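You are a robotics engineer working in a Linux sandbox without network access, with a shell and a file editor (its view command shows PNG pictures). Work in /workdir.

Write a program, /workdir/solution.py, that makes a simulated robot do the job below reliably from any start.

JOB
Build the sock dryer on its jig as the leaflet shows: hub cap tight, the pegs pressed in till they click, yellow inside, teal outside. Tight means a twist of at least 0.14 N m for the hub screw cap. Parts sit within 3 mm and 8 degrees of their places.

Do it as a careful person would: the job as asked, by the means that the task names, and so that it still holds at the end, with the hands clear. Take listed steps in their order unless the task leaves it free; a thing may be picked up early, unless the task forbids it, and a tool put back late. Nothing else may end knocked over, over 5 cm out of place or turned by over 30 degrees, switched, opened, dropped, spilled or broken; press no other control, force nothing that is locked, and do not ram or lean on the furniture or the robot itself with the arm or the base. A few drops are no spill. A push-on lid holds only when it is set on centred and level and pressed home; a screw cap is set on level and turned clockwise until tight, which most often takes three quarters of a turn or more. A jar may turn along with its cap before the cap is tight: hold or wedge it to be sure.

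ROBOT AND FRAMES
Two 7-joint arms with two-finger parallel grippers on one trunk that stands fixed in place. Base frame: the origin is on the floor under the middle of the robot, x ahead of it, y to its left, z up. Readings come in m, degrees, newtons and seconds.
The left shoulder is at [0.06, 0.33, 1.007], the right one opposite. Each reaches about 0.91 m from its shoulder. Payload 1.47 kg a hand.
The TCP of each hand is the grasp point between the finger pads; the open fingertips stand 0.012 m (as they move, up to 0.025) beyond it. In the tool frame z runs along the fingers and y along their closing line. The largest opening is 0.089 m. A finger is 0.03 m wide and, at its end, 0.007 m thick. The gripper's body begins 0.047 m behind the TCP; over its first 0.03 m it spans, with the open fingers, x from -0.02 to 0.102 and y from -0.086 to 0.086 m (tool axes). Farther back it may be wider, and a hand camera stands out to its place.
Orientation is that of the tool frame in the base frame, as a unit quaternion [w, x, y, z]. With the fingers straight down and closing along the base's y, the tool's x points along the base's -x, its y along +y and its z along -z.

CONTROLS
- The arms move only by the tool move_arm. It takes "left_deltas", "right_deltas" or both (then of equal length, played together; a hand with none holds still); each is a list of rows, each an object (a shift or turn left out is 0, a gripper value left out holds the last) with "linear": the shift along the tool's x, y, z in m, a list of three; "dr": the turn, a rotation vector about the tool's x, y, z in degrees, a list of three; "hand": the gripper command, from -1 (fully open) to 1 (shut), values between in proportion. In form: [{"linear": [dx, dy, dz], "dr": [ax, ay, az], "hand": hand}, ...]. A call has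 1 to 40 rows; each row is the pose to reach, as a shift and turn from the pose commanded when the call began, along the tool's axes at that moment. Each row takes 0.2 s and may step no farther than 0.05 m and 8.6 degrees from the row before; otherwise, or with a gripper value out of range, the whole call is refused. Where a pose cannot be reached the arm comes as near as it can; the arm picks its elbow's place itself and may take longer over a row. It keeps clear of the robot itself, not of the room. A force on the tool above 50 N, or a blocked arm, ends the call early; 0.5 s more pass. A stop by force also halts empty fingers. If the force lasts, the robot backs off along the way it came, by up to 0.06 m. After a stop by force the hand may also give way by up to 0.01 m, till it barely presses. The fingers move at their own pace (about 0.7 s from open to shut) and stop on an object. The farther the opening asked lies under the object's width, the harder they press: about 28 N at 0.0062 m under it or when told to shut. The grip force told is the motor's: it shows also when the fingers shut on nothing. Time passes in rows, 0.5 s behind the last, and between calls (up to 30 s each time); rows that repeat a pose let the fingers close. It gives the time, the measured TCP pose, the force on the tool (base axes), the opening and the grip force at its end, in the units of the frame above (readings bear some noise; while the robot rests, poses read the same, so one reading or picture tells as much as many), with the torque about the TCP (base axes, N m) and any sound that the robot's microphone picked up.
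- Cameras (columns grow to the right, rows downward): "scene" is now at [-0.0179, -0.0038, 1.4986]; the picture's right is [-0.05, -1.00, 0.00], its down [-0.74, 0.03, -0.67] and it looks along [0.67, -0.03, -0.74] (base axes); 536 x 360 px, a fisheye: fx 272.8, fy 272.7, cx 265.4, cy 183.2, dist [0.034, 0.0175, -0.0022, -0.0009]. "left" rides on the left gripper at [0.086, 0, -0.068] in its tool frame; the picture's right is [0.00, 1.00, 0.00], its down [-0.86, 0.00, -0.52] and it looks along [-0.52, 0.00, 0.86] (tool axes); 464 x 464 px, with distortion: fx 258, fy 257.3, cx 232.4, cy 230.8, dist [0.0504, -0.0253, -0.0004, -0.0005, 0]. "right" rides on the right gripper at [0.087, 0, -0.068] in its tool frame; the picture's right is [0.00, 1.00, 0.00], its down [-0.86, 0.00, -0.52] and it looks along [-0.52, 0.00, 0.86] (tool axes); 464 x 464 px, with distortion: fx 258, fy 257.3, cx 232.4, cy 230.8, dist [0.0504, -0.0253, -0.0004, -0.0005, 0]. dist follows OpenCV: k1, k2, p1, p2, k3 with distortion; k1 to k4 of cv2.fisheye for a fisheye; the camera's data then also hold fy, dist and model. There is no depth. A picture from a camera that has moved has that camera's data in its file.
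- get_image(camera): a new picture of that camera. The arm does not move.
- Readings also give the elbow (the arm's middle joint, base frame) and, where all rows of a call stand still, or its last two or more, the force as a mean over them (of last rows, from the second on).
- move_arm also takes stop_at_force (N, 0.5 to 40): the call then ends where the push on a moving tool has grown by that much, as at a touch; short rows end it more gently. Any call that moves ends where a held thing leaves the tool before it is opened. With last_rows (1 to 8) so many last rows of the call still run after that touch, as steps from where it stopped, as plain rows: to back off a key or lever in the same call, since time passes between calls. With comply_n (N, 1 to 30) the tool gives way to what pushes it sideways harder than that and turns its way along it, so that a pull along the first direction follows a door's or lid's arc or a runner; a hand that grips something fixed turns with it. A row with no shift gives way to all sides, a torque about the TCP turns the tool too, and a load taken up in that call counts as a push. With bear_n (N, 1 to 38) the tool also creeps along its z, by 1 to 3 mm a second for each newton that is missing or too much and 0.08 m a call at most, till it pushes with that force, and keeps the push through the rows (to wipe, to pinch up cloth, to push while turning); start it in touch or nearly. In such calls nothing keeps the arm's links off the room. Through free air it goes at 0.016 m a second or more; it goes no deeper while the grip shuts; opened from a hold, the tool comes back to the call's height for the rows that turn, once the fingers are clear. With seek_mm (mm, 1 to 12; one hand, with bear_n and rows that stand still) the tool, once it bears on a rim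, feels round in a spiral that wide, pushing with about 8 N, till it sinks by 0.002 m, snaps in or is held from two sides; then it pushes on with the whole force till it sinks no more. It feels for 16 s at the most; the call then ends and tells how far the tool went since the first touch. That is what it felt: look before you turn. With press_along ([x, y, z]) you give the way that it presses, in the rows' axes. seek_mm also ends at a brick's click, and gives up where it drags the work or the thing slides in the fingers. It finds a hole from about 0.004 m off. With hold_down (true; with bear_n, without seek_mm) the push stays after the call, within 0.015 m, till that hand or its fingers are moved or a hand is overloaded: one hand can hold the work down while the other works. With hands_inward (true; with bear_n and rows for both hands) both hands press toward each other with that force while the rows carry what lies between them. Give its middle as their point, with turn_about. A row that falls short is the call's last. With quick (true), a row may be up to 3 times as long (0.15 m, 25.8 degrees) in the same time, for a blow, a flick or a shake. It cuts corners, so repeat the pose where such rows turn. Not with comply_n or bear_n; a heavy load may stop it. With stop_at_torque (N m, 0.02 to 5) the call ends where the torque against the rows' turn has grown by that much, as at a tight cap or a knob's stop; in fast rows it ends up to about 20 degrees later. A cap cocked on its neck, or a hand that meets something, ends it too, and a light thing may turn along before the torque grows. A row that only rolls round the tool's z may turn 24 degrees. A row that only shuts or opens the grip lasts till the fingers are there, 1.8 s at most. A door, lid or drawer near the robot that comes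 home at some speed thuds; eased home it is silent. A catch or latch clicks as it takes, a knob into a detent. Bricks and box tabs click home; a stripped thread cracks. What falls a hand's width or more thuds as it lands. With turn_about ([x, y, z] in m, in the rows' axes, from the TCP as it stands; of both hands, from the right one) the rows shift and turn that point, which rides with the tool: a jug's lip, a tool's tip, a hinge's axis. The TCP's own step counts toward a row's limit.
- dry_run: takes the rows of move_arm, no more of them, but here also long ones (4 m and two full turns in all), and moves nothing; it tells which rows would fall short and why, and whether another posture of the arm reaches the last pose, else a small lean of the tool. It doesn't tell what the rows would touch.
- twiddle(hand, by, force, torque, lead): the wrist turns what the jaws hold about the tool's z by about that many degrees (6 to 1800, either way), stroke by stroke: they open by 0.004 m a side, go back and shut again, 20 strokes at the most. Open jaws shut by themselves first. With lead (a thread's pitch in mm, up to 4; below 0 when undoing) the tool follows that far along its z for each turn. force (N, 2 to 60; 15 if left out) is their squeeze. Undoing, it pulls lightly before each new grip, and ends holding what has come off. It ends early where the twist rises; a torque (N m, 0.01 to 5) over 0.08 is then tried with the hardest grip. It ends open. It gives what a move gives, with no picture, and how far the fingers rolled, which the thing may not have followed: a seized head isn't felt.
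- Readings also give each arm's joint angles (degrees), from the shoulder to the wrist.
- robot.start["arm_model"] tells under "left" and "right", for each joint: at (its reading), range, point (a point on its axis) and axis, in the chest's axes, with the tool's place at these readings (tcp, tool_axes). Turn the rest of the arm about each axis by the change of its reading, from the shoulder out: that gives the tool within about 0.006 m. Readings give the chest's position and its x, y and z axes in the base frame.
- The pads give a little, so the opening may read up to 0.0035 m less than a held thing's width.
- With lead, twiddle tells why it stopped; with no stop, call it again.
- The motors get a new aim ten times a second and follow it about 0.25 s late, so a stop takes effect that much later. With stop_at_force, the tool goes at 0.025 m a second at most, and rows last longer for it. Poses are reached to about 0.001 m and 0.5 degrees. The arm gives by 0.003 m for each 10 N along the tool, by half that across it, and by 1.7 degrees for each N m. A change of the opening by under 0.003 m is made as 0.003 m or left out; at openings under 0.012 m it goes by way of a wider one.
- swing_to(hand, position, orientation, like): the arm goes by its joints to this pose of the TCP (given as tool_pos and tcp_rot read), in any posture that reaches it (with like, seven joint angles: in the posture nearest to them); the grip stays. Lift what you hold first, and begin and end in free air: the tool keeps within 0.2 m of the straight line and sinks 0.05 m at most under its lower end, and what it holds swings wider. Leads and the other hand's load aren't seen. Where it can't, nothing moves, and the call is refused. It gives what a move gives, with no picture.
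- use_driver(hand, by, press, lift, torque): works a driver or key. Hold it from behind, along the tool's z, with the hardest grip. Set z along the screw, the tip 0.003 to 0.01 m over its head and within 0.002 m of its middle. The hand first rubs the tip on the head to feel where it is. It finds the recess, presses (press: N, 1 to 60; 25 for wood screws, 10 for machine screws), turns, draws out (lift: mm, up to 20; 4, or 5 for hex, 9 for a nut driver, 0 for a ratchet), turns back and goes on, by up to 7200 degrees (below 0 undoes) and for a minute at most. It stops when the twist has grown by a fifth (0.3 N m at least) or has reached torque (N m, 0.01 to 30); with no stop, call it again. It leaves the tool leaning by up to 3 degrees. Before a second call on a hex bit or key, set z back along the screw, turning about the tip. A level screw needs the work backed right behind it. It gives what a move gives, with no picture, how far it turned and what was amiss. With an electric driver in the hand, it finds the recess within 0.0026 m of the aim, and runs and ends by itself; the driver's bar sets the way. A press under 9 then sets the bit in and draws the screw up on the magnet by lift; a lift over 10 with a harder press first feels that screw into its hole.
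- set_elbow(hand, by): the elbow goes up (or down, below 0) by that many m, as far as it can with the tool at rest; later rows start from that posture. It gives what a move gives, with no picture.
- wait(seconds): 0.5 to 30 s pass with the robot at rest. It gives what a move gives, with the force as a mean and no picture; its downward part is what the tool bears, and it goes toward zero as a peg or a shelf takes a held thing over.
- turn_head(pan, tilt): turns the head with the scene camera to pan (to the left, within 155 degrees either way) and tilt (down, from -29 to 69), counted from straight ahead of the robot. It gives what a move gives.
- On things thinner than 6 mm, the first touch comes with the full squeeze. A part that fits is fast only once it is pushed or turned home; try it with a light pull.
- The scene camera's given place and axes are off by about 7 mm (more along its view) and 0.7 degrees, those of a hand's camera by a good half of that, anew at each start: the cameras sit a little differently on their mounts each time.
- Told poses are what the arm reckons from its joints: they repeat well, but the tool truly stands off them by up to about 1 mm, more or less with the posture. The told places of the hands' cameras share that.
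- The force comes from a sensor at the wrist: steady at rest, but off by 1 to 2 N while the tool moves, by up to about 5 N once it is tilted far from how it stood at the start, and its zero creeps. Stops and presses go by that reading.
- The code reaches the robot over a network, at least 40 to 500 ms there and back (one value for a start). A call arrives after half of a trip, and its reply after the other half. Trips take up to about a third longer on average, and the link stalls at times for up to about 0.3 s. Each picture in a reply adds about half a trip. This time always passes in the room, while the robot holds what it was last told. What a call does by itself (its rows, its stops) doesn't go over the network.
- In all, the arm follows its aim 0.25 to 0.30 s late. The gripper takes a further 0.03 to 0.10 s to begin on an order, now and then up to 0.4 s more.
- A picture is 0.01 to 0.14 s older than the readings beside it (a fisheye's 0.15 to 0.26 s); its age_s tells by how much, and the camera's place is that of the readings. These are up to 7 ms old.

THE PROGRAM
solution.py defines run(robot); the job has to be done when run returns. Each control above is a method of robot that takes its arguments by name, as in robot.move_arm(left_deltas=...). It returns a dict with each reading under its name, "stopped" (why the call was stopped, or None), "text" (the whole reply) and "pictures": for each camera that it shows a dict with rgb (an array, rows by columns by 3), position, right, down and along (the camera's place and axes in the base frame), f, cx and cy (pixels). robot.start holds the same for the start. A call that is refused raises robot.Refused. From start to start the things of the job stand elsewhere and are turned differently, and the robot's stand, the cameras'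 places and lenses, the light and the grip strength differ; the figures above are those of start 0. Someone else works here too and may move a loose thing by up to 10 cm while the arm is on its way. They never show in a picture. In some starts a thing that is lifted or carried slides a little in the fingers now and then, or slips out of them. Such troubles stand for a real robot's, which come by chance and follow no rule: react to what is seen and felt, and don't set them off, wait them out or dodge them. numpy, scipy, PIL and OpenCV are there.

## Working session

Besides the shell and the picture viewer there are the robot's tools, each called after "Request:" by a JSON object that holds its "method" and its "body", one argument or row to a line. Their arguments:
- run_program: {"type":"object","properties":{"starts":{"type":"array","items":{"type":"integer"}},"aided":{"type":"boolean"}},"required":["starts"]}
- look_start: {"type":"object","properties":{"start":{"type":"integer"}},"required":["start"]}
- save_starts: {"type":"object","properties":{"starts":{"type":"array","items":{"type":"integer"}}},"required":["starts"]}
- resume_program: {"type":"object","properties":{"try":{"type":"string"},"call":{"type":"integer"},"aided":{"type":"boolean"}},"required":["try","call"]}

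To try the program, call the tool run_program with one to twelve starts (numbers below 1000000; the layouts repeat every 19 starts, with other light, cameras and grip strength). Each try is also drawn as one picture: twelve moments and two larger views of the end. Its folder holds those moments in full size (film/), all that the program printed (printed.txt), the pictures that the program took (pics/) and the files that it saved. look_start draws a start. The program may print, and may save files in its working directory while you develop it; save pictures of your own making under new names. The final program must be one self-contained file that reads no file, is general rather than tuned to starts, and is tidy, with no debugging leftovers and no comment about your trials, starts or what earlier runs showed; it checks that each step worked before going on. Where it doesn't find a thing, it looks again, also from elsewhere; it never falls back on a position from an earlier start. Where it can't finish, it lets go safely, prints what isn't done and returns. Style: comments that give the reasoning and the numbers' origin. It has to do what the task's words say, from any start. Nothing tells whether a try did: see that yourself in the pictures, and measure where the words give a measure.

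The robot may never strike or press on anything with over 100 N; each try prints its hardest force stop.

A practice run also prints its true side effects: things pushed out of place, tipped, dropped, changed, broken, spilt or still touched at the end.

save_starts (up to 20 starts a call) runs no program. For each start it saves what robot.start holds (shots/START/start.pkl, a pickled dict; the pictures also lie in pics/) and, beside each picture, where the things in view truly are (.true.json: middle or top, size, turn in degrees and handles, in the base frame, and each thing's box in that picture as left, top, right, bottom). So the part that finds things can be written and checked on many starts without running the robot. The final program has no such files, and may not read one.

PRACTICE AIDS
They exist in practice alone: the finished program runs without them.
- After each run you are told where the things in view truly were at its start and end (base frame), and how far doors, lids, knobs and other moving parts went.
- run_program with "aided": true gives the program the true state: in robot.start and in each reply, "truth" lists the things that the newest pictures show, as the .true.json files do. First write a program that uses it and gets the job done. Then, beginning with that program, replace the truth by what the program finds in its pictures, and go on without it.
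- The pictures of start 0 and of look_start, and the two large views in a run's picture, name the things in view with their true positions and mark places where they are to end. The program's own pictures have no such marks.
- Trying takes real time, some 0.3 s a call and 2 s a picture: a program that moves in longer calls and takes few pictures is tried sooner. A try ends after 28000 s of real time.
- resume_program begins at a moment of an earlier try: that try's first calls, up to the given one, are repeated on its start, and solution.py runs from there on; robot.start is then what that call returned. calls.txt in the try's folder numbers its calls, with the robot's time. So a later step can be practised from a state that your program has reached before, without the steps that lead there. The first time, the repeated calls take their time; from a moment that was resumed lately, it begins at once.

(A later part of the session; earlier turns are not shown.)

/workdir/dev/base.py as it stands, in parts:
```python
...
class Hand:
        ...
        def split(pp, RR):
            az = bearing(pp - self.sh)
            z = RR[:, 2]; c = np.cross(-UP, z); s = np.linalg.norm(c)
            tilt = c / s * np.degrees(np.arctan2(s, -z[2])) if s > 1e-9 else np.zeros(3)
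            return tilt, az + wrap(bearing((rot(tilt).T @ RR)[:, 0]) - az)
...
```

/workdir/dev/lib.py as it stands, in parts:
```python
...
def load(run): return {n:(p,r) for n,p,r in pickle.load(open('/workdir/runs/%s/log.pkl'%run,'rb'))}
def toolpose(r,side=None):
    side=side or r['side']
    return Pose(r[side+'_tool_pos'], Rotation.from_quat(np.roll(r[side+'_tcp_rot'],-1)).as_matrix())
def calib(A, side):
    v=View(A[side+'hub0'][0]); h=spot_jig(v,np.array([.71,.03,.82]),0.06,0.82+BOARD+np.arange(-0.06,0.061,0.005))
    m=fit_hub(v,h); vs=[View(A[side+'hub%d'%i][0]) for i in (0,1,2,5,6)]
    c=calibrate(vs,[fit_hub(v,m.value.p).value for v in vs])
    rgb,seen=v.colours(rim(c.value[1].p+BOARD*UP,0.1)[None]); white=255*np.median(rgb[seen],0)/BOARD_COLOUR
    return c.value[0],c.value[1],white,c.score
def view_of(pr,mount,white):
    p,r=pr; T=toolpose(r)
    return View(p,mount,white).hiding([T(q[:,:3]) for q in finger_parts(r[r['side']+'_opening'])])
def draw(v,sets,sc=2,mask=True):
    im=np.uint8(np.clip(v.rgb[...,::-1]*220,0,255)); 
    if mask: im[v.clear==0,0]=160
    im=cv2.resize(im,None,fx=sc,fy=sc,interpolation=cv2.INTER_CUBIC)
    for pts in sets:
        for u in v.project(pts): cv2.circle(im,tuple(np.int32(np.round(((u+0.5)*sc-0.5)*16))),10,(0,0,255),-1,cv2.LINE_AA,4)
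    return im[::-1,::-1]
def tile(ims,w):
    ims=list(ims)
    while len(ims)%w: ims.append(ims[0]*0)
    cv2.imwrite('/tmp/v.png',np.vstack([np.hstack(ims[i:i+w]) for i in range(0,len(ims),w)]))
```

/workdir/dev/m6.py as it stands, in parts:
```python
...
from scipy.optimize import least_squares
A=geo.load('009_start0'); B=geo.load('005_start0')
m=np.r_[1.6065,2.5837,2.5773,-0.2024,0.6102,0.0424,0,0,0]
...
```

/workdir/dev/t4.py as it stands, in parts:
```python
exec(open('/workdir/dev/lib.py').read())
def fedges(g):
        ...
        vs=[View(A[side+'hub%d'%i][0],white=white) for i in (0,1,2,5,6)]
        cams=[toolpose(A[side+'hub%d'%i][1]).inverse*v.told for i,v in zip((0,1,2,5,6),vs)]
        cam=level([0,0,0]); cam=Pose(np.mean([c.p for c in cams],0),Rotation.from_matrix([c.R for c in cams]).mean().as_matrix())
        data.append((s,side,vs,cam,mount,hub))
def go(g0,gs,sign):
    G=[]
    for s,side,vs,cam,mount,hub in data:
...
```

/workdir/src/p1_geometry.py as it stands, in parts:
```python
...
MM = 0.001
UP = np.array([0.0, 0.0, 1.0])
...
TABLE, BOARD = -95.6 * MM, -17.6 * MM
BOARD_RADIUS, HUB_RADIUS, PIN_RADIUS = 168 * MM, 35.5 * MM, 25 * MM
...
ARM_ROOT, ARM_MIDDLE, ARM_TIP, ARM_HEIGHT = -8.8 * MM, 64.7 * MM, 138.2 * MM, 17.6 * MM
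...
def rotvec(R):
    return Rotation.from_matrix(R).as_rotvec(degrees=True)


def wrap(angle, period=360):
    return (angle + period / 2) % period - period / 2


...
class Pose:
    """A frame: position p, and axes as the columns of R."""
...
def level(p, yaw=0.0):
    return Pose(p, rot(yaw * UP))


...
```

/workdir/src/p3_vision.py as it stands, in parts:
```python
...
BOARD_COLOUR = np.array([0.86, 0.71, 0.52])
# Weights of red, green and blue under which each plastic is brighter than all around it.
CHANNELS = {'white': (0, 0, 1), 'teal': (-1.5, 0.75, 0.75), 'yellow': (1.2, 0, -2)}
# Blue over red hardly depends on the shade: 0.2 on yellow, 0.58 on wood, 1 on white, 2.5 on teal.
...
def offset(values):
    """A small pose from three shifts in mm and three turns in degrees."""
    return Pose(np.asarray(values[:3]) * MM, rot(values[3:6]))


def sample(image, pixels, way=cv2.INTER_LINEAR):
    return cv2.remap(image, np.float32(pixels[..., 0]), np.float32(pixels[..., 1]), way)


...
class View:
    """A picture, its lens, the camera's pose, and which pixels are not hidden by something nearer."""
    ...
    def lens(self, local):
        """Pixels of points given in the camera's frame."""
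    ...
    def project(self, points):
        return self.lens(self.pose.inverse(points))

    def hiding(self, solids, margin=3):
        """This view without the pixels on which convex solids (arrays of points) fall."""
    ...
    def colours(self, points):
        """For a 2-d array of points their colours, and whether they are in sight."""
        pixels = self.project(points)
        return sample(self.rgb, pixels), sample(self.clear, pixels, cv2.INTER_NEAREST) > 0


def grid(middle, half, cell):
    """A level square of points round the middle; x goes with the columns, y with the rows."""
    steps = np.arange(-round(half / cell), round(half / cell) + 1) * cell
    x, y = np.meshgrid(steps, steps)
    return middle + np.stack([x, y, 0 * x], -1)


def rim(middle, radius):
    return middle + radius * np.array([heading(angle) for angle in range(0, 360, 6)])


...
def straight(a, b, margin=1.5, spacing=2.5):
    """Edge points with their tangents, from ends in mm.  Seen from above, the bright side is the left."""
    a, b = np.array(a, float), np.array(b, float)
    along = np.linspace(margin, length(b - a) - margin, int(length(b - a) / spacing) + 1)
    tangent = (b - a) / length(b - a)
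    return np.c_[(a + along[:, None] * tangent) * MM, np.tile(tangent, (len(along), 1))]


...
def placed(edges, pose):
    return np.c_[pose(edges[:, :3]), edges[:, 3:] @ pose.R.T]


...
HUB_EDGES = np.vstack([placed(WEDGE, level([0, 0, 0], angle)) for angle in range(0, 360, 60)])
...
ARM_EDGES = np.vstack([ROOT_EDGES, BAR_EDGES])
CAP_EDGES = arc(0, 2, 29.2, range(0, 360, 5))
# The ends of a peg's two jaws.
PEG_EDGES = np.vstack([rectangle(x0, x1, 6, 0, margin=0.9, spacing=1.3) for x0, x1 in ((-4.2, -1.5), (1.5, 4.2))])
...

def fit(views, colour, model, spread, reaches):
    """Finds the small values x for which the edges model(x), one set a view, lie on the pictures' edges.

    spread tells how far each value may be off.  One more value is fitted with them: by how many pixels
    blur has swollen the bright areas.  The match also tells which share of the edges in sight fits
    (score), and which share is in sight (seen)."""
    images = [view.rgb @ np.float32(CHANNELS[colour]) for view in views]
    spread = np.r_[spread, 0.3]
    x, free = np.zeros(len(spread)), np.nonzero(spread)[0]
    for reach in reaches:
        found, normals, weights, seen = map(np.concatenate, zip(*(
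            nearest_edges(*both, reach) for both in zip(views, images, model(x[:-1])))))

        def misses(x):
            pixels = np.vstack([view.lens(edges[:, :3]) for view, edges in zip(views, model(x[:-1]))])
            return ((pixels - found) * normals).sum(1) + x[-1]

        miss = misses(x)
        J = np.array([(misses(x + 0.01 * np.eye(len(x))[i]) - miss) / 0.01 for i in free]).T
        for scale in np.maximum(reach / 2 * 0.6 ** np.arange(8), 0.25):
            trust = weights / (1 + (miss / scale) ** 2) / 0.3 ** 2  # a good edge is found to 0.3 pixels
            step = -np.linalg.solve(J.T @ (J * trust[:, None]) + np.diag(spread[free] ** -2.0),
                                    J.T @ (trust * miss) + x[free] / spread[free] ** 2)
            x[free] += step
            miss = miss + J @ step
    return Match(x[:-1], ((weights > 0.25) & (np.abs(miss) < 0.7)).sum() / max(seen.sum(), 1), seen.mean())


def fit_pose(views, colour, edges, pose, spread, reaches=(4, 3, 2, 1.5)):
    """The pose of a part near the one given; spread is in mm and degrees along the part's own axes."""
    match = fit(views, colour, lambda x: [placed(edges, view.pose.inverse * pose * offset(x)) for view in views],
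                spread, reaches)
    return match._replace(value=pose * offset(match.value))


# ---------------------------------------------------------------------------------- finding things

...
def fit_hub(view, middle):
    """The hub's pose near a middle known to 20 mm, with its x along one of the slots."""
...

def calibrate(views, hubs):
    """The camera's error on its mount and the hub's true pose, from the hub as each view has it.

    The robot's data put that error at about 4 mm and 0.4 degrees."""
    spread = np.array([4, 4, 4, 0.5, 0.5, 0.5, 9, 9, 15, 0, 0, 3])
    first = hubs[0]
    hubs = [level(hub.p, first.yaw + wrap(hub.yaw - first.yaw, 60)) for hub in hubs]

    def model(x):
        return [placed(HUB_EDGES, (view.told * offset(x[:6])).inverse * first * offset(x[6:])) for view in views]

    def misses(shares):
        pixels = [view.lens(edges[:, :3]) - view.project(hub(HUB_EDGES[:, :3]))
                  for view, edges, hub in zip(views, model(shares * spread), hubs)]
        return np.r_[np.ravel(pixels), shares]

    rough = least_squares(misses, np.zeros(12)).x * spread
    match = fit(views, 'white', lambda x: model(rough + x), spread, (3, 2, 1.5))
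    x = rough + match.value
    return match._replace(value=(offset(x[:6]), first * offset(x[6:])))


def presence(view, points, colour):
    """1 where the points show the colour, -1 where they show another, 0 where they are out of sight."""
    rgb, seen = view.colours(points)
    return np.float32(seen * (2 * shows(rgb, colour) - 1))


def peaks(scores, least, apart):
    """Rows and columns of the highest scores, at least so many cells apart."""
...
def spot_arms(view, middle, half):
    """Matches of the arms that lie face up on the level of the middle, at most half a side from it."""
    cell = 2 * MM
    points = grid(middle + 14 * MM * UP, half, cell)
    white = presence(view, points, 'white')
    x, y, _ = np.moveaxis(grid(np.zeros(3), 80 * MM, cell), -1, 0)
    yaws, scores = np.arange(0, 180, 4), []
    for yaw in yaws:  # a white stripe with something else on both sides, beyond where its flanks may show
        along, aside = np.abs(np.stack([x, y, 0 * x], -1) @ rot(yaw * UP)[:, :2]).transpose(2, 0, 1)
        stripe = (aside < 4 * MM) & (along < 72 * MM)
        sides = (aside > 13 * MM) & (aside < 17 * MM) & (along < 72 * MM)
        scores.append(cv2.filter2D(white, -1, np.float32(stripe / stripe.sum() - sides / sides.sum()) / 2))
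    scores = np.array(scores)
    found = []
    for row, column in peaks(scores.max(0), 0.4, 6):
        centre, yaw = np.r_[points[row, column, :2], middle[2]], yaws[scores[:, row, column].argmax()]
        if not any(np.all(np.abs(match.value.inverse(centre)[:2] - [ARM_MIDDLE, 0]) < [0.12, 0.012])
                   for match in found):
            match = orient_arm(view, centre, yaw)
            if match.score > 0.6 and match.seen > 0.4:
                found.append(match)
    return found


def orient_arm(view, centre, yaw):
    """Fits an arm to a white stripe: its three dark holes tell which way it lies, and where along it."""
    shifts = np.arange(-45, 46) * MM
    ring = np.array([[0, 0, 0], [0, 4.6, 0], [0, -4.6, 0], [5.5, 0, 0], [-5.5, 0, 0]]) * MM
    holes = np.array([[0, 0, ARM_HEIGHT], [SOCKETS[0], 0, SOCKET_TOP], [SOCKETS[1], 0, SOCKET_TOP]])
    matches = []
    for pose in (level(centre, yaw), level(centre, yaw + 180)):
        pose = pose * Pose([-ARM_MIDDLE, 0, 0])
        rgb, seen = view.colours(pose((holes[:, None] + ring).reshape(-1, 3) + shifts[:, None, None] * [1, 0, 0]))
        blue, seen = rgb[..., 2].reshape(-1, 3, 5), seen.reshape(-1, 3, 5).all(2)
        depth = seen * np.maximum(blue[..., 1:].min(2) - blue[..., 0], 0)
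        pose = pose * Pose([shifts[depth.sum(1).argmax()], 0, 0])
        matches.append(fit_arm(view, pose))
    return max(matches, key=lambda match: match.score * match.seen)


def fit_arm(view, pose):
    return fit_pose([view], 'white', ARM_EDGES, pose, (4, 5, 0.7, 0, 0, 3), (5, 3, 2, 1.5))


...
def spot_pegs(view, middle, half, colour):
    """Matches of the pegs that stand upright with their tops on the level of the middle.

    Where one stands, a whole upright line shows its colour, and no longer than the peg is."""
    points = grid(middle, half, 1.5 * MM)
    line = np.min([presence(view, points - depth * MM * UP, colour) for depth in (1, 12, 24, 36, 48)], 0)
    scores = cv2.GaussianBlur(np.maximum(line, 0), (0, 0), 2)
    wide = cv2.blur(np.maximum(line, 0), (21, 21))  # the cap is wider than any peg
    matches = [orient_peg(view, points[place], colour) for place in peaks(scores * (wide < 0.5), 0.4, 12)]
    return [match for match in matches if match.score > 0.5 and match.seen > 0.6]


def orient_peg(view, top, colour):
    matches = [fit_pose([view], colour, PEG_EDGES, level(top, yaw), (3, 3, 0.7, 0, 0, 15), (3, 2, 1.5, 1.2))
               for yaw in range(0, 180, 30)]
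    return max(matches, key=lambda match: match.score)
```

```bash
cd /workdir && python3 - <<'EOF'
s=open('src/p3_vision.py').read()
s=s.replace('''def fit(views, colour, model, spread, reaches):''','''def fit(views, colour, model, spread, reaches, start=0):''')
s=s.replace('''    x, free = np.zeros(len(spread)), np.nonzero(spread)[0]
''','''    x, free = np.zeros(len(spread)), np.nonzero(spread)[0]
    x[:-1] = start
''')
old=s[s.index("def calibrate("):s.index("def presence(")]
new='''def calibrate(views, hubs, camera):
    """The camera's error on its mount and the hub's true pose, from the hub as each view has it.

    The robot's data put that error at about 4 mm and 0.4 degrees.  The views of the hub give it to a
    millimetre only, since the tool itself stands up to that far off; the open fingertips, seen against
    the board, give the rest.  camera is the told pose of the camera in the tool frame."""
    spread = np.r_[4, 4, 4, 0.4, 0.4, 0.4, 9, 9, 15, 0, 0, 3, np.full(3 * len(views), 0.4)]
    first = hubs[0]
    hubs = [level(hub.p, first.yaw + wrap(hub.yaw - first.yaw, 60)) for hub in hubs]

    def model(x):
        mount, hub = offset(x[:6]), first * offset(x[6:12])
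        return ([placed(HUB_EDGES, (view.told * mount).inverse * (hub + own * MM))
                 for view, own in zip(views, x[12:].reshape(-1, 3))]
                + [placed(FINGER_EDGES, (camera * mount).inverse)] * len(views))

    def misses(shares):
        pixels = [view.lens(edges[:, :3]) - view.project(hub(HUB_EDGES[:, :3]))
                  for view, edges, hub in zip(views, model(shares * spread), hubs)]
        return np.r_[np.ravel(pixels), shares]

    rough = least_squares(misses, np.zeros(len(spread))).x * spread
    match = fit(views + views, 'white', model, spread, (6, 4, 3, 2, 1.5), rough)
    return match._replace(value=(offset(match.value[:6]), first * offset(match.value[6:12])))


'''
s=s.replace(old,new)
s=s.replace('''# The ends of a peg's two jaws.''','''# The outline of the fully open fingertips in the tool frame, the mean of ten calibrated cameras.
FINGER = np.vstack([straight((15, 46.85, 11.5), (15, 50.85, 11.5), 0, 0.7),
                    straight((-13, 44.35, 11.15), (12, 44.35, 11.15), 0),
                    straight((-14.2, 44.35, -20), (-14.2, 44.35, 9), 0),
                    straight((15, 52.25, 10), (15, 52.25, 0), 0, 1.2),
                    straight((15, 53.2, -6), (15, 53.2, -18), 0, 1.5)])
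FINGER_EDGES = np.vstack([FINGER, FINGER * [1, -1, 1, -1, 1, -1]])
# The ends of a peg's two jaws.''')
open('src/p3_vision.py','w').write(s)
l=open('dev/lib.py').read()
l=l.replace("    c=calibrate(vs,[fit_hub(v,m.value.p).value for v in vs])\n","""    cams=[toolpose(A[side+'hub%d'%i][1]).inverse*v.told for i,v in zip((0,1,2,5,6),vs)]
    cam=Pose(np.mean([c.p for c in cams],0),Rotation.from_matrix([c.R for c in cams]).mean().as_matrix())
    vs=[View(A[side+'hub%d'%i][0]) for i in (0,1,2,5,6)]
    c=calibrate(vs,[fit_hub(v,m.value.p).value for v in vs],cam)
""")
open('dev/lib.py','w').write(l)
EOF
cat > dev/t5.py <<'EOF'
exec(open('/workdir/dev/lib.py').read())
import json,glob
TR={21:[(.505,.311,87),(.603,.309,93),(.652,.323,101),(.721,.262,79),(.776,.325,85),(.871,.315,52)],28:[(.568,.225,94),(.61,.316,92),(.674,.246,87),(.728,.359,91),(.771,.354,88),(.847,.323,116)],33:[(.546,.2,97),(.594,.366,99),(.668,.281,89),(.714,.323,90),(.779,.266,86),(.855,.29,84)]}
for s in (21,24,28,33,36):
    A=load('012_start%d'%s)
    for side in 'lr':
        t=time.time(); mount,hub,white,sc=calib(A,side); print(s,side,hub.p*1000,'%.2f'%hub.yaw,mount.p*1000,rotvec(mount.R),'%.2f %.1fs'%(sc,time.time()-t))
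        if side=='l' and s in TR:
            v=view_of(A['lring90'],mount,white).hiding([rim(hub.p+BOARD*UP,BOARD_RADIUS)])
            print('    ',[np.round(np.r_[(m.value([ARM_MIDDLE,0,0])[:2]-t[:2])*1000,m.value.yaw-t[2]],1).tolist() for m,t in zip(sorted(spot_arms(v,hub.p+TABLE*UP,0.5),key=lambda m:m.value.p[0]),TR[s])])
EOF
python3 dev/t5.py
```

```text
21 l [710.98  28.88 825.81] 30.05 [-0.74  0.21 -3.72] [ 0.49  0.08 -0.12] 0.98 0.4s
     [[2.9, -1.2, 0.3], [2.4, -1.0, -0.4], [2.3, -1.5, -0.4], [1.6, -1.4, -0.3], [2.4, -1.0, -0.2]]
21 r [710.97  31.36 825.09] 30.02 [ 0.19  1.08 -2.01] [ 0.14  0.12 -0.22] 0.99 0.3s
24 l [710.24  30.12 825.26] 30.16 [ 0.75 -1.09  3.94] [-0.5   0.09 -0.36] 0.98 0.3s
24 r [710.09  29.91 824.77] 29.93 [ 0.9  -0.35  2.99] [-0.33  0.37 -0.06] 0.98 0.4s
28 l [710.72  29.47 825.84] 30.01 [ 2.19 -3.4  -1.49] [0.19 0.04 0.16] 0.94 0.3s
     [[1.7, -0.1, 0.2], [1.7, -0.1, -0.5], [1.3, 0.2, 0.2], [1.4, -0.8, -0.2], [1.2, -0.5, 0.4], [1.2, -0.2, -0.3]]
28 r [710.27  30.04 825.08] 29.88 [-1.4   2.28 -0.22] [-0.28  0.11  0.19] 0.98 0.3s
33 l [710.07  29.95 825.49] 29.99 [-1.44 -3.08  4.83] [0.03 0.46 0.31] 0.96 0.3s
     [[0.1, 0.6, -0.4], [-0.1, 0.0, 0.5], [0.5, 0.4, -0.1], [0.2, 0.5, 0.3], [0.1, 0.9, 0.2], [-0.3, 0.6, -0.1]]
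33 r [710.55  28.9  824.35] 29.94 [ 0.27 -1.21  0.29] [-0.34  0.26  0.15] 0.98 0.3s
36 l [710.48  29.43 825.07] 30.07 [ 3.55  0.41 -0.55] [ 0.12  0.56 -0.01] 0.94 0.3s
36 r [710.98  29.9  825.46] 30.00 [ 5.41 -1.54  8.88] [ 0.08  0.07 -0.06] 0.92 0.4s
```

```bash
cd /workdir && cat > dev/t6.py <<'EOF'
exec(open('/workdir/dev/lib.py').read())
import json,glob
TR={21:[(.505,.311,87),(.603,.309,93),(.652,.323,101),(.721,.262,79),(.776,.325,85),(.871,.315,52)],28:[(.568,.225,94),(.61,.316,92),(.674,.246,87),(.728,.359,91),(.771,.354,88),(.847,.323,116)],33:[(.546,.2,97),(.594,.366,99),(.668,.281,89),(.714,.323,90),(.779,.266,86),(.855,.29,84)]}
for s in (24,36):
    TR[s]=[(*t['centre'][:2],t['yaw']) for t in (lambda j: j if isinstance(j,list) else j['things'])(json.load(open(glob.glob('shots/%d/pics/*scene.true.json'%(s%19))[0]))) if 'arm' in t['name']]
src=open('src/p3_vision.py').read()
for nf,own,sub in ((5,0.4,1),(1,0.4,1),(1,0.4,3),(1,0.25,3),(0,0.4,1)):
    exec(src.replace("inverse)] * len(views))","inverse)[::%d]] * %d)"%(sub,nf)).replace("fit(views + views,","fit(views + views[1:][:%d] + views[:%d],"%(nf,nf==5)).replace("len(views), 0.4)","len(views), %f)"%own))
    errs=[];hubs=[]
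    for s in (21,24,28,33,36):
        A=load('012_start%d'%s)
        for side in 'lr':
            mount,hub,white,sc=calib(A,side); hubs.append(np.r_[hub.p*1000,hub.yaw])
            v=view_of(A['lring90' if side=='l' else 'rhub0'],mount,white).hiding([rim(hub.p+BOARD*UP,BOARD_RADIUS)]); e=[]
            for t in TR[s]:
                m=fit_arm(v,level([t[0],t[1],0.73],t[2])*Pose([-ARM_MIDDLE,0,0]))
                if m.score>0.9 and m.seen>0.7: e.append((m.value([ARM_MIDDLE,0,0])[:2]-t[:2])*1000)
            errs.append(np.mean(e,0))
    errs=np.array(errs); print(nf,own,sub,'hub',np.mean(hubs,0),np.std(hubs,0),'rms',np.sqrt((errs**2).mean()), errs[::2].ravel())
EOF
python3 dev/t6.py
```

```text
5 0.4 1 hub [710.54  29.79 825.22  30.01] [0.34 0.67 0.43 0.08] rms 1.0858024733360685 [ 2.24 -1.27  0.29 -0.38  1.37 -0.26  0.08  0.49  0.22 -1.4 ]
1 0.4 1 hub [710.46  29.82 825.15  30.  ] [0.31 0.62 0.4  0.06] rms 0.8279791906986586 [ 0.98 -1.14  0.44 -0.13  0.68 -0.14 -0.56  0.17  0.33 -0.86]
1 0.4 3 hub [710.44  29.84 825.14  30.  ] [0.33 0.6  0.39 0.05] rms 0.8125258176336703 [ 0.76 -1.05  0.48  0.01  0.48 -0.13 -0.77  0.01  0.27 -0.62]
1 0.25 3 hub [710.45  29.78 825.12  30.  ] [0.37 0.6  0.4  0.06] rms 0.9486155945055593 [ 0.66 -1.09  0.58  0.    0.56 -0.13 -0.95 -0.14  0.4  -0.71]
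0 0.4 1 hub [710.42  29.68 825.18  30.  ] [0.52 0.71 0.59 0.15] rms 0.8042040449681495 [ 0.53 -1.14  0.52  0.16  0.27 -0.22 -0.92 -0.14  0.29 -0.63]
```

```bash
cd /workdir && python3 - <<'EOF'
s=open('src/p3_vision.py').read()
s=s.replace("+ [placed(FINGER_EDGES, (camera * mount).inverse)] * len(views))","+ [placed(FINGER_EDGES, (camera * mount).inverse)])")
s=s.replace("fit(views + views, 'white'","fit(views + views[1:2], 'white'")
s=s.replace("the open fingertips, seen against\n    the board, give the rest.","the open fingertips, seen against\n    the board in the second view, give the rest.")
open('src/p3_vision.py','w').write(s)
EOF
cat > dev/t7.py <<'EOF'
exec(open('/workdir/dev/lib.py').read())
ims=[]
def crop(v,P,colour,half,sc):
    c=np.int32(v.project(P.p)); out=[]
    for k in (0,1):
        w=copy.copy(v)
        if k: w.rgb=np.repeat((v.rgb@np.float32(CHANNELS[colour]))[...,None],3,2)*0.9+0.2
        im=draw(w,[P(PEG_EDGES[:,:3])] if k==0 else [],sc,False)[::-1,::-1]
        out.append(cv2.resize(im[(c[1]-half)*sc:(c[1]+half)*sc,(c[0]-half)*sc:(c[0]+half)*sc][::-1,::-1].copy(),(300,300)))
    return np.hstack(out)
A=load('012_start28'); mount,hub,white,sc=calib(A,'r')
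for n in ('rring90','rring135'):
    v=view_of(A[n],mount,white)
    for x,y,c in ((.604,-.27,'yellow'),(.658,-.312,'yellow'),(.766,-.312,'teal')): ims.append(crop(v,level([x,y,0.8]),c,14,10))
B=load('005_start0'); mount=offset([1.61,2.58,2.58,-.20,.61,.04])
for n in ('above0','around0'):
    v=View(B[n][0],mount,np.array([240,225,205]))
    for x,y,c in ((.604,-.228,'yellow'),(.658,-.228,'yellow'),(.712,-.228,'teal')): ims.append(crop(v,level([x+0.0005,y+0.002,0.7995]),c,25,6))
tile(ims,3)
EOF
python3 dev/t7.py
```

```text
(no output)
```

View /tmp/v.png

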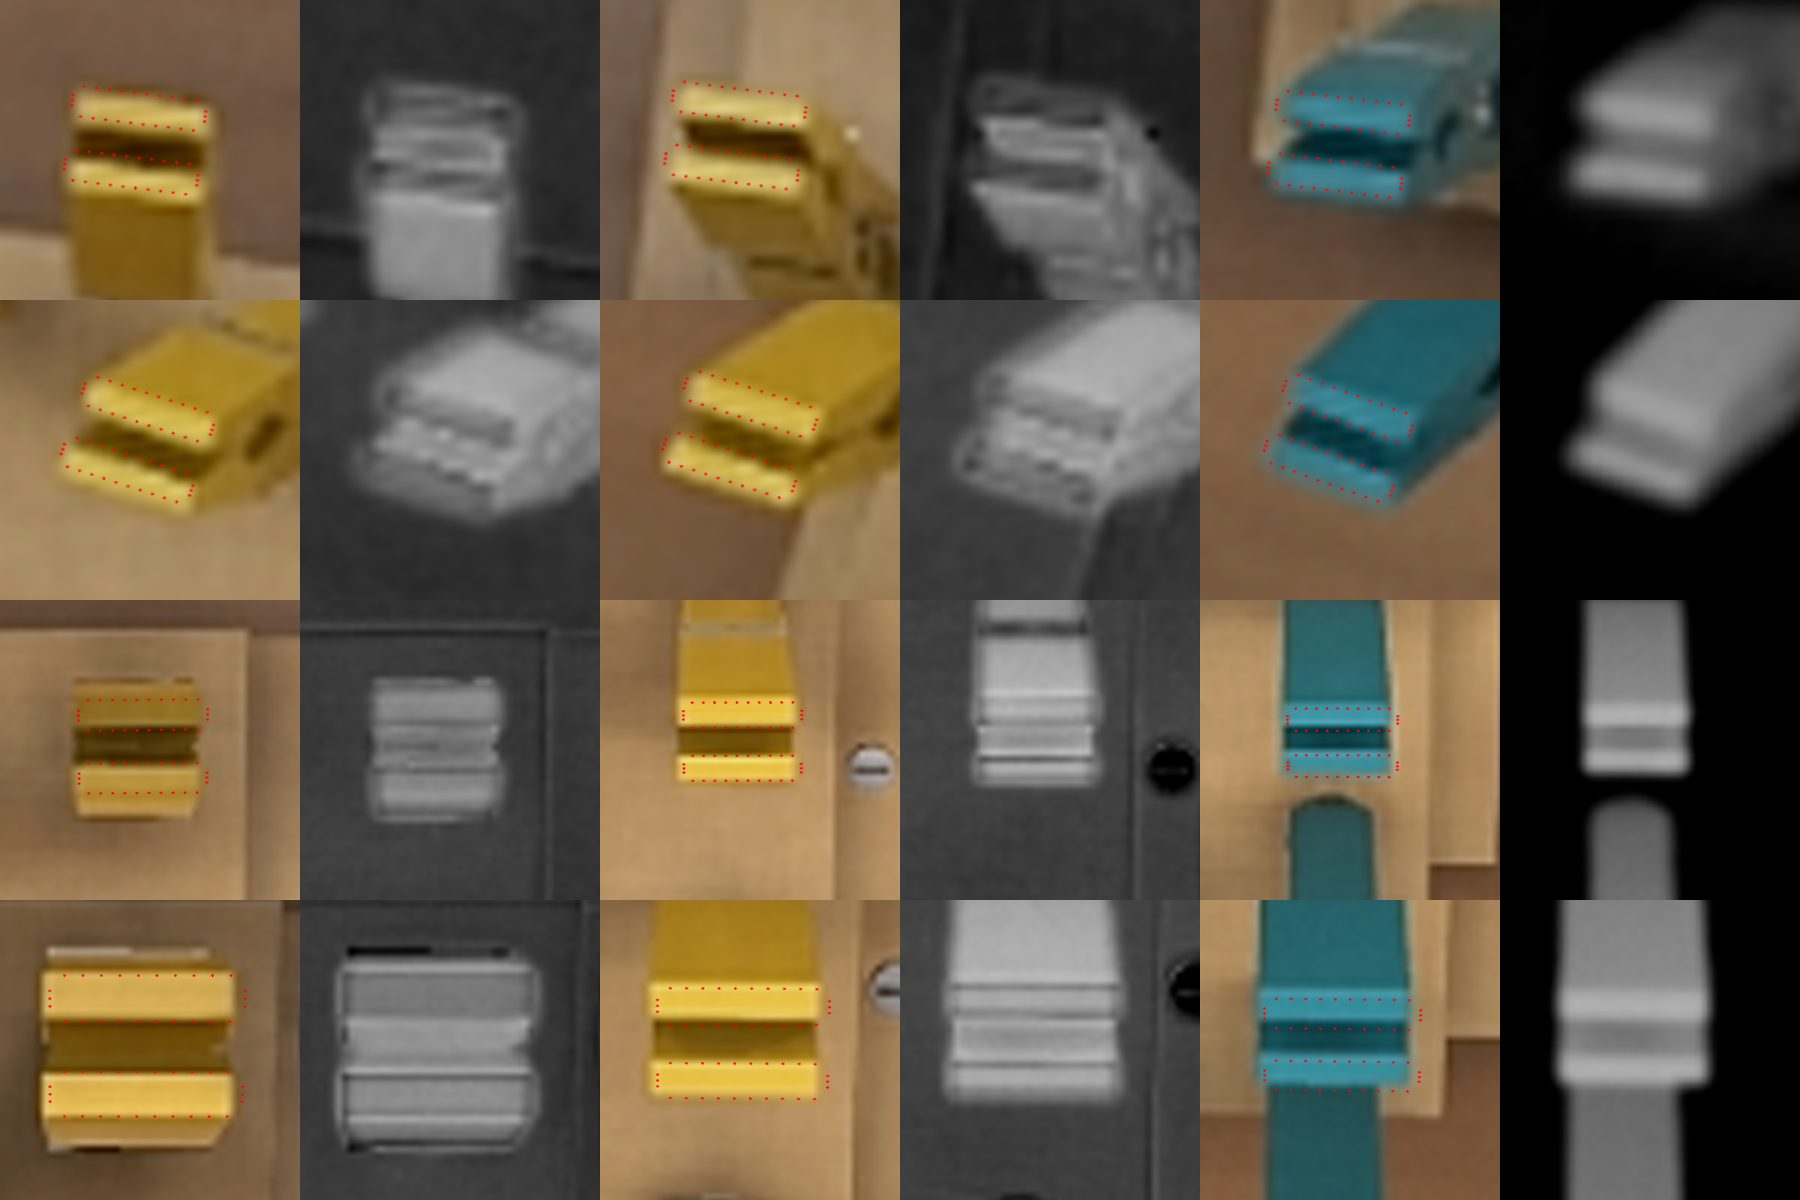

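```bash
cd /workdir && python3 - <<'EOF'
s=open('src/p3_vision.py').read()
s=s.replace("'yellow': (1.2, 0, -2)}","'yellow': (0, 1.6, -1.1)}")
old=s[s.index("    Where one stands, a whole"):s.index("def orient_peg")]
new='''    Where one stands, nearly all of an upright line shows its colour; the rest is its spring and slots."""
    points = grid(middle, half, 1.5 * MM)
    line = np.mean([presence(view, points - depth * MM * UP, colour) > 0 for depth in range(0, 49, 8)], 0)
    scores = cv2.GaussianBlur(line, (0, 0), 1.5)
    scores *= cv2.blur(line, (21, 21)) < 0.55  # the cap is wider than any peg
    matches = [orient_peg(view, points[place], colour) for place in peaks(scores, 0.65, 14)]
    return [match for match in matches if match.score > 0.6 and match.seen > 0.8]


'''
s=s.replace(old,new)
s=s.replace("""            if match.score > 0.6 and match.seen > 0.4:
                found.append(match)""","""            if match.score > 0.85 and match.seen > 0.4:  # the wrong way round, 0.8 of the edges still fit
                found.append(match)""")
s=s.replace("""    return max(matches, key=lambda match: match.score * match.seen)


def fit_arm""","""    return max(matches, key=lambda match: (match.score - 0.7) * match.seen)


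def fit_arm""")
open('src/p3_vision.py','w').write(s)
EOF
python3 dev/t2.py | cut -c1-330 | grep -v "^[0-9]"
```

```text
    hub0 1.7 0.9s (721 260 79|1.00 0.52) (777 324 85|0.99 0.68) (871 313 52|0.96 0.65) cap(856 -181|1.00) y1 t5
    ring50 1.5 0.5s (722 261 79|0.99 1.00) (777 324 85|1.00 0.73) (872 313 52|1.00 1.00)  
    ring90 0.9 0.5s (507 310 87|1.00 1.00) (604 308 93|1.00 1.00) (653 322 101|0.98 1.00) (721 261 79|1.00 1.00) (777 324 85|1.00 1.00)  
    ring135 1.0 0.5s (506 310 87|0.99 1.00) (604 308 93|1.00 1.00) (653 322 101|1.00 1.00) (721 261 79|0.98 0.99) (777 324 85|1.00 1.00)  
    hub0 1.5 0.6s (604 311 93|0.96 0.78) (652 325 101|0.98 0.95) (721 264 79|1.00 0.58) (777 328 85|0.99 1.00) (872 317 52|0.99 1.00) cap(857 -177|1.00) t1
    ring50 1.0 0.7s  cap(856 -178|1.00) t2
    ring90 0.8 0.9s  cap(857 -178|1.00) y2 t3
        (665 -267 -1|0.73) (665 -228 0|0.67) (714 -269 -1|0.98) (714 -228 -1|1.00) (714 -316 3|0.62)
    ring135 1.2 0.9s   y3 t2
    hub0 1.3 0.8s (555 292 78|0.96 0.54) (725 350 96|0.99 0.54) (779 337 95|1.00 0.57) (872 250 117|0.99 1.00)  t5
    ring50 1.3 0.5s (670 329 92|1.00 1.00) (727 351 96|1.00 0.73) (780 338 94|0.98 0.71) (873 251 117|0.99 1.00)  
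    ring90 0.7 0.5s (556 293 78|1.00 1.00) (616 303 92|1.00 1.00) (670 329 93|1.00 1.00) (726 351 96|1.00 1.00) (780 338 95|0.99 1.00) (873 251 117|1.00 1.00)  
    ring135 1.1 0.5s (555 293 78|1.00 1.00) (615 304 93|0.99 1.00) (669 330 93|1.00 1.00) (726 351 97|1.00 1.00) (773 405 -85|0.90 0.58)  
    hub0 1.2 0.6s (556 294 78|0.98 0.68) (616 304 92|0.96 0.79) (670 330 92|0.99 0.99) (726 351 96|0.98 1.00) (780 338 94|0.98 1.00) (873 250 116|0.99 1.00) cap(857 -134|1.00) t1
    ring50 0.7 0.7s  cap(857 -134|1.00) t3
    ring90 0.7 0.8s  cap(857 -134|1.00) y2 t5
        (663 -270 1|0.71) (663 -228 0|0.67) (766 -270 0|0.96) (766 -229 -0|1.00) (712 -270 0|0.98) (712 -228 -0|0.92) (766 -312 -0|0.92)
    ring135 0.9 0.8s   y6 t4
    hub0 1.4 0.9s (569 224 94|1.00 0.56) (728 357 91|0.98 0.46) (847 322 116|1.00 0.56) cap(833 -184|1.00) y1 t6
    ring50 1.4 0.5s (674 247 87|0.99 0.80) (729 359 91|0.99 0.69) (771 354 88|0.99 0.65) (848 323 116|0.96 0.80)  
    ring90 0.9 0.5s (569 225 94|1.00 0.58) (611 316 92|1.00 1.00) (675 246 87|0.97 1.00) (729 358 91|0.99 1.00) (771 354 88|1.00 1.00) (848 323 116|1.00 1.00)  
    ring135 1.0 0.5s (568 224 94|0.98 1.00) (610 315 92|1.00 1.00) (674 246 87|0.96 0.93) (728 358 91|1.00 1.00) (771 353 88|0.99 0.95)  
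    hub0 1.6 0.6s (569 225 94|0.99 0.72) (611 316 92|0.96 0.76) (674 247 87|1.00 0.55) (729 358 91|0.97 1.00) (772 354 88|0.98 1.00) (848 323 116|0.98 1.00) cap(833 -183|1.00) t1
    ring50 0.9 0.7s  cap(832 -183|1.00) t1
    ring90 0.9 0.9s  cap(833 -182|1.00) y2 t5
        (664 -270 0|0.75) (664 -228 -1|0.73) (766 -270 0|0.96) (712 -269 -1|0.90) (712 -228 0|0.88) (766 -228 1|0.96) (712 -315 1|0.63)
    ring135 0.9 0.9s   y1 t3
    hub0 1.3 0.9s (545 200 97|0.98 0.72) (714 324 90|0.96 0.65) (783 334 -94|0.98 0.47) (854 290 84|0.99 0.69) cap(836 -186|1.00) y1 t5
    ring50 1.1 0.5s (668 281 89|1.00 1.00) (714 323 90|1.00 0.91) (779 266 86|0.99 1.00) (854 290 84|0.99 1.00)  
    ring90 0.9 0.5s (545 200 97|1.00 0.55) (593 366 99|1.00 0.79) (668 281 89|1.00 1.00) (714 323 90|1.00 1.00) (779 267 86|1.00 1.00) (854 290 84|1.00 1.00)  
    ring135 1.1 0.5s (545 200 97|0.99 1.00) (593 365 100|1.00 1.00) (667 281 89|1.00 1.00) (713 323 90|1.00 1.00)  
    hub0 1.5 0.6s (547 199 97|1.00 0.63) (595 364 100|0.94 0.45) (669 279 89|1.00 0.68) (715 322 90|0.98 1.00) (780 265 86|1.00 0.61) (855 288 84|0.97 1.00) cap(837 -189|1.00) t1
    ring50 1.1 0.7s  cap(836 -188|1.00) t2
    ring90 0.7 0.9s  cap(837 -188|1.00) y3 t6
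        (664 -313 -1|0.62) (664 -230 -0|0.63) (664 -269 -1|0.63) (766 -271 -1|0.96) (712 -271 1|0.96) (766 -230 1|0.96) (712 -230 -1|0.96) (766 -313 1|0.90) (712 -318 0|0.62)
    ring135 0.9 0.8s   y6 t3
    hub0 1.7 0.8s (786 303 91|0.98 0.71) (876 301 67|0.97 0.65) cap(840 -218|1.00) y1 t4
    ring50 1.1 0.5s (722 338 82|0.97 0.78) (787 303 91|0.98 0.94) (877 301 67|0.99 1.00)  
    ring90 0.9 0.5s (525 333 94|0.99 1.00) (588 326 94|1.00 1.00) (666 290 97|0.98 1.00) (721 338 82|1.00 1.00) (786 303 91|1.00 1.00) (876 301 67|1.00 1.00)  
    ring135 1.0 0.5s (525 333 94|0.97 1.00) (587 326 94|1.00 1.00) (665 291 97|0.98 1.00) (721 338 82|0.99 1.00)  
    hub0 1.2 0.6s (588 327 94|0.96 0.51) (666 291 97|0.97 0.76) (722 339 82|0.97 1.00) (787 304 91|0.97 0.94) (877 302 67|0.96 1.00) cap(840 -216|1.00) t1
    ring50 0.9 0.7s  cap(839 -216|1.00) t2
    ring90 0.9 0.9s  cap(840 -216|1.00) y3 t6
        (611 -269 2|0.62) (665 -228 0|0.69) (665 -269 1|0.63) (767 -270 -0|0.94) (713 -269 1|1.00) (767 -228 0|0.92) (713 -228 -1|0.96) (767 -312 -0|0.87) (713 -312 -0|0.98)
    ring135 0.8 0.8s   y4 t3
```

```bash
cd /workdir && python3 - <<'EOF'
s=open('src/p3_vision.py').read()
s=s[:s.index("# ---------------------------------------------------------------------------------- finding things")]
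s+='''def search(view, colour, edges, pose, spans, steps):
    """The pose under which the edges show the most contrast, of all within spans along x, y and in yaw."""
    xs, ys, yaws = (np.arange(-span, span + 1e-6, step) for span, step in zip(spans, steps))
    shifts = np.array([[x, y, 0] for x in xs for y in ys]) * MM
    aside = np.cross(UP, edges[:, 3:]) * steps[1] * MM
    image = view.rgb @ np.float32(CHANNELS[colour])
    guesses = []
    for yaw in yaws:
        middle = edges[:, :3].mean(0) * [1, 1, 0]
        turn = level(middle, yaw) * Pose(-middle)
        bright, dark = (view.project(pose(turn(edges[:, :3] + side) + shifts[:, None])) for side in (aside, -aside))
        seen = sample(view.clear, bright, cv2.INTER_NEAREST) * sample(view.clear, dark, cv2.INTER_NEAREST)
        contrast = (seen * (sample(image, bright) - sample(image, dark))).sum(1)
        guesses.append((contrast.max(), pose * (turn + shifts[contrast.argmax()])))
    return max(guesses, key=lambda guess: guess[0])[1]


# ---------------------------------------------------------------------------------- finding things

def spot_jig(view, middle, half, heights):
    """The hub's top, from the board: a disc of light wood with a white middle.  None if there is none."""
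    cell, reach = 6 * MM, BOARD_RADIUS + 25 * MM
    radius = np.linalg.norm(grid(np.zeros(3), reach, cell), axis=-1)
    template = np.float32(np.clip((BOARD_RADIUS - radius) / cell + 0.5, 0, 1) - 2 * (radius < 30 * MM))
    # Red and green over blue: high on the board, half as high on the table, low on all that is white.
    image = view.rgb @ np.float32([0.5, 0.5, -1])
    best, hub = 0.62, None  # a board in full sight scores 0.7 to 0.9, other things up to 0.6
    for height in heights:
        points = grid(np.r_[middle[:2], height], half + reach, cell)
        # Where the picture ends, a chequer stands in for it, which matches nothing.
        chequer = np.float32(np.indices(points.shape[:2]).sum(0) % 2 * 2 * image.mean())
        plan = np.where(view.colours(points)[1], sample(image, view.project(points)), chequer)
        scores = cv2.matchTemplate(plan, template, cv2.TM_CCOEFF_NORMED)
        if scores.max() > best:
            row, column = np.array(np.unravel_index(scores.argmax(), scores.shape)) + len(template) // 2
            best, hub = scores.max(), points[row, column] - BOARD * UP
    return hub


def fit_hub(view, middle):
    """The hub's pose near a middle known to 20 mm, with its x along one of the slots."""
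    pose = search(view, 'white', HUB_EDGES, level(middle), (20, 20, 30), (2, 2, 5))
    return fit_pose([view], 'white', HUB_EDGES, pose, (3, 3, 15, 0, 0, 3))


'''+open('src/p3_vision.py').read().split("def calibrate(")[1].join(["def calibrate(",""])
old=s[s.index("def orient_arm"):s.index("def fit_arm")]
new='''def orient_arm(view, centre, yaw):
    """Fits an arm to a white stripe, trying both ways round and all places along it."""
    matches = []
    for pose in (level(centre, yaw), level(centre, yaw + 180)):
        pose = search(view, 'white', ARM_EDGES, pose * Pose([-ARM_MIDDLE, 0, 0]), (0, 8, 6), (1, 1, 1))
        matches.append(fit_arm(view, search(view, 'white', ARM_EDGES, pose, (60, 1, 0), (1, 1, 1))))
    return max(matches, key=lambda match: (match.score - 0.85) * match.seen)


'''
s=s.replace(old,new)
old=s[s.index("def orient_peg"):]
new='''def orient_peg(view, top, colour):
    pose = search(view, colour, PEG_EDGES, level(top), (9, 9, 90), (1, 1, 15))
    return fit_pose([view], colour, PEG_EDGES, pose, (1, 1, 0.7, 0, 0, 8), (2, 1.5, 1.2))
'''
s=s.replace(old,new)
open('src/p3_vision.py','w').write(s)
EOF
python3 dev/t2.py | cut -c1-330 | grep -v "^[0-9]"
```

```text
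    hub0 3.8 1.0s (721 260 79|1.00 0.52) (777 324 85|0.99 0.68) (871 313 52|0.96 0.65) cap(856 -181|1.00) y2 t5
    ring50 3.5 0.5s (722 261 79|0.99 1.00) (777 324 85|1.00 0.73) (872 313 52|1.00 1.00)  
    ring90 1.4 0.5s (507 310 87|1.00 1.00) (604 308 93|1.00 1.00) (653 322 101|0.98 1.00) (721 261 79|1.00 1.00) (777 324 85|1.00 1.00) (872 314 52|1.00 1.00)  
    ring135 2.0 0.5s (506 310 87|0.99 1.00) (604 308 93|1.00 1.00) (653 322 101|1.00 1.00) (721 261 79|0.99 0.99) (777 324 85|1.00 1.00)  
    hub0 3.5 0.6s (604 311 93|0.96 0.78) (652 325 101|0.98 0.95) (721 264 79|1.00 0.58) (777 328 85|0.99 1.00) (872 317 52|0.99 1.00) cap(857 -177|1.00) t1
    ring50 2.1 0.7s  cap(856 -178|1.00) t2
    ring90 1.4 1.0s  cap(857 -178|1.00) y6 t6
        (606 -311 0|1.00) (606 -269 0|1.00) (606 -228 -1|1.00) (660 -311 0|1.00) (660 -269 -0|1.00) (660 -227 0|1.00) (768 -269 -0|1.00) (714 -269 -0|0.94) (768 -228 0|1.00) (714 -228 -1|1.00) (768 -311 -0|0.92) (714 -311 1|0.96)
    ring135 2.3 1.0s   y6 t5
    hub0 2.4 0.8s (555 292 78|0.96 0.54) (725 350 96|0.99 0.54) (779 337 95|1.00 0.57) (872 250 117|0.99 1.00)  y1 t5
    ring50 2.8 0.5s (670 329 92|1.00 1.00) (727 351 96|1.00 0.73) (780 338 94|0.98 0.71) (873 251 117|0.99 1.00)  
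    ring90 0.9 0.5s (556 293 78|1.00 1.00) (616 303 92|1.00 1.00) (670 329 93|1.00 1.00) (726 351 96|1.00 1.00) (780 338 95|0.99 1.00) (873 251 117|1.00 1.00)  
    ring135 1.8 0.5s (555 293 78|1.00 1.00) (615 304 93|0.99 1.00) (669 330 93|1.00 1.00) (726 351 97|1.00 1.00) (778 338 95|1.00 0.74)  
    hub0 2.4 0.6s (556 294 78|0.98 0.68) (616 304 92|0.96 0.79) (670 330 92|0.99 0.99) (726 351 96|0.98 1.00) (780 338 94|0.98 1.00) (873 250 116|0.99 1.00) cap(857 -134|1.00) t1
    ring50 0.9 0.7s  cap(857 -134|1.00) t3
    ring90 1.0 0.9s  cap(857 -134|1.00) y6 t6
        (604 -228 -0|1.00) (604 -270 -0|1.00) (604 -312 -0|1.00) (658 -270 0|1.00) (658 -312 -1|1.00) (658 -228 0|1.00) (766 -270 0|0.96) (766 -229 -0|1.00) (712 -270 0|0.98) (712 -229 -1|0.88) (766 -312 0|0.88) (712 -311 1|0.87)
    ring135 1.6 0.9s   y6 t5
    hub0 2.7 0.9s (569 224 94|1.00 0.56) (728 357 91|0.98 0.46) (771 353 89|0.97 0.45) (847 322 116|1.00 0.56) (847 322 116|1.00 0.56) cap(833 -184|1.00) y4 t6
    ring50 3.1 0.5s (674 247 87|0.99 0.80) (729 359 91|0.99 0.69) (771 354 88|0.99 0.65) (848 323 116|0.96 0.80)  
    ring90 1.8 0.5s (569 225 94|1.00 0.58) (611 316 92|1.00 1.00) (675 246 87|0.97 1.00) (729 358 91|0.99 1.00) (771 354 88|1.00 1.00) (848 323 116|1.00 1.00)  
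    ring135 1.9 0.5s (568 224 94|0.98 1.00) (610 315 92|1.00 1.00) (674 246 87|0.96 0.93) (728 358 91|1.00 1.00) (771 353 89|0.99 0.94)  
    hub0 3.9 0.6s (569 225 94|0.99 0.72) (611 316 92|0.96 0.76) (674 247 87|1.00 0.55) (729 358 91|0.97 1.00) (772 354 88|0.98 1.00) (848 323 116|0.99 1.00) cap(833 -183|1.00) t1
    ring50 1.9 0.7s  cap(832 -183|1.00) t2
    ring90 1.5 1.0s  cap(833 -182|1.00) y6 t6
        (604 -312 -1|0.96) (605 -269 0|1.00) (605 -228 -0|1.00) (658 -270 -0|1.00) (658 -312 -0|1.00) (659 -228 -0|0.94) (766 -270 0|0.96) (712 -269 -1|0.90) (712 -228 -0|0.88) (766 -228 1|0.96) (766 -312 -2|0.98) (712 -311 1|0.96)
    ring135 1.6 0.9s   y6 t5
    hub0 2.6 0.9s (545 200 97|0.98 0.72) (714 324 90|0.96 0.65) (779 267 86|1.00 0.56) (854 290 84|0.99 0.69) cap(836 -186|1.00) y2 t5
    ring50 2.2 0.5s (668 281 89|1.00 1.00) (714 323 90|1.00 0.91) (779 266 86|0.99 1.00) (854 290 84|0.99 1.00)  
    ring90 1.3 0.5s (545 200 97|1.00 0.55) (593 366 99|1.00 0.79) (668 281 89|1.00 1.00) (714 323 90|1.00 1.00) (779 267 86|1.00 1.00) (854 290 84|1.00 1.00)  
    ring135 1.8 0.5s (545 200 97|0.99 1.00) (593 365 100|1.00 1.00) (667 281 89|1.00 1.00) (713 323 90|1.00 1.00) (777 266 86|1.00 0.60)  
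    hub0 3.0 0.6s (547 199 97|1.00 0.63) (595 364 100|0.94 0.45) (669 279 89|1.00 0.68) (715 322 90|0.98 1.00) (780 265 86|1.00 0.61) (855 288 84|0.97 1.00) cap(837 -189|1.00) t2
    ring50 2.1 0.8s  cap(836 -188|1.00) t3
    ring90 1.1 1.0s  cap(837 -188|1.00) y6 t6
        (604 -271 1|1.00) (604 -313 0|1.00) (604 -229 -0|1.00) (658 -313 0|1.00) (658 -229 -1|0.88) (658 -271 0|1.00) (766 -271 -1|0.96) (712 -271 1|0.94) (766 -230 1|0.96) (712 -230 -2|0.96) (766 -313 1|0.90) (712 -313 1|0.94)
    ring135 1.7 0.9s   y6 t5
    hub0 4.1 0.9s (786 303 91|0.98 0.71) (876 301 67|0.97 0.65) cap(840 -218|1.00) y3 t4
    ring50 2.5 0.5s (722 338 82|0.97 0.78) (787 303 91|0.98 0.94) (877 301 67|0.99 1.00)  
    ring90 1.8 0.5s (525 333 94|0.99 1.00) (588 326 94|1.00 1.00) (666 290 97|0.98 1.00) (721 338 82|1.00 1.00) (786 303 91|1.00 1.00) (876 301 67|1.00 1.00)  
    ring135 1.9 0.6s (525 333 94|0.97 1.00) (587 326 94|1.00 1.00) (665 291 97|0.98 1.00) (721 338 82|0.99 1.00) (786 303 91|1.00 0.73)  
    hub0 2.9 0.7s (588 327 94|0.96 0.51) (666 291 97|0.97 0.76) (722 339 82|0.97 1.00) (787 304 91|0.97 0.94) (877 302 67|0.96 1.00) cap(840 -216|1.00) t2
    ring50 2.0 0.8s  cap(839 -216|1.00) t2
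    ring90 1.6 1.1s  cap(840 -216|1.00) y6 t6
        (605 -312 -0|1.00) (605 -228 -1|1.00) (605 -270 1|1.00) (659 -228 -0|1.00) (659 -312 0|0.98) (659 -270 -0|1.00) (767 -270 -0|0.94) (713 -269 1|1.00) (767 -228 0|0.88) (713 -228 -2|0.92) (767 -312 -0|0.87) (713 -311 -0|0.98)
    ring135 1.6 0.9s   y6 t5
```

```bash
cd /workdir
cat > dev/t8.py <<'EOF'
exec(open('/workdir/dev/lib.py').read())
for run,side,names in (('009_start0','right',['hub0','hub1','hub2','hub3','hub4','hub5']),('004_start0','left',['hub0','hub1','hub2','hub3','hub6','hub7'])):
    A=load(run); vs=[View(A[n][0]) for n in names]
    cam=toolpose(A[names[1]][1],side).inverse*vs[1].told
    hs=[fit_hub(v,np.array([.71,.03,.825])) for v in vs]; print([round(h.score,2) for h in hs], A[names[1]][1][side+'_opening'])
    c=calibrate(vs,[h.value for h in hs],cam); print(side,c.value[0].p*1000,rotvec(c.value[0].R),c.value[1].p*1000,c.value[1].yaw,c.score)
    rgb,seen=vs[1].colours(rim(c.value[1].p+BOARD*UP,0.1)[None]); print(255*np.median(rgb[seen],0)/BOARD_COLOUR)
EOF
python3 dev/t8.py
```

```text
[np.float64(1.0), np.float64(1.0), np.float64(1.0), np.float64(0.99), np.float64(1.0), np.float64(1.0)] 0.0887
right [2.74 2.99 1.56] [-0.06  0.53 -0.11] [710.49  31.24 826.34] -30.865466604575584 0.9906303236797275
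[240.68 217.74 186.65]
[np.float64(0.98), np.float64(1.0), np.float64(0.99), np.float64(1.0), np.float64(1.0), np.float64(0.97)] 0.0887
left [ 1.5  -1.95 -1.28] [ 0.36  0.3  -0.22] [710.41  30.46 825.55] 30.075713666126543 0.975298126064736
[230.13 215.37 190.88]
```

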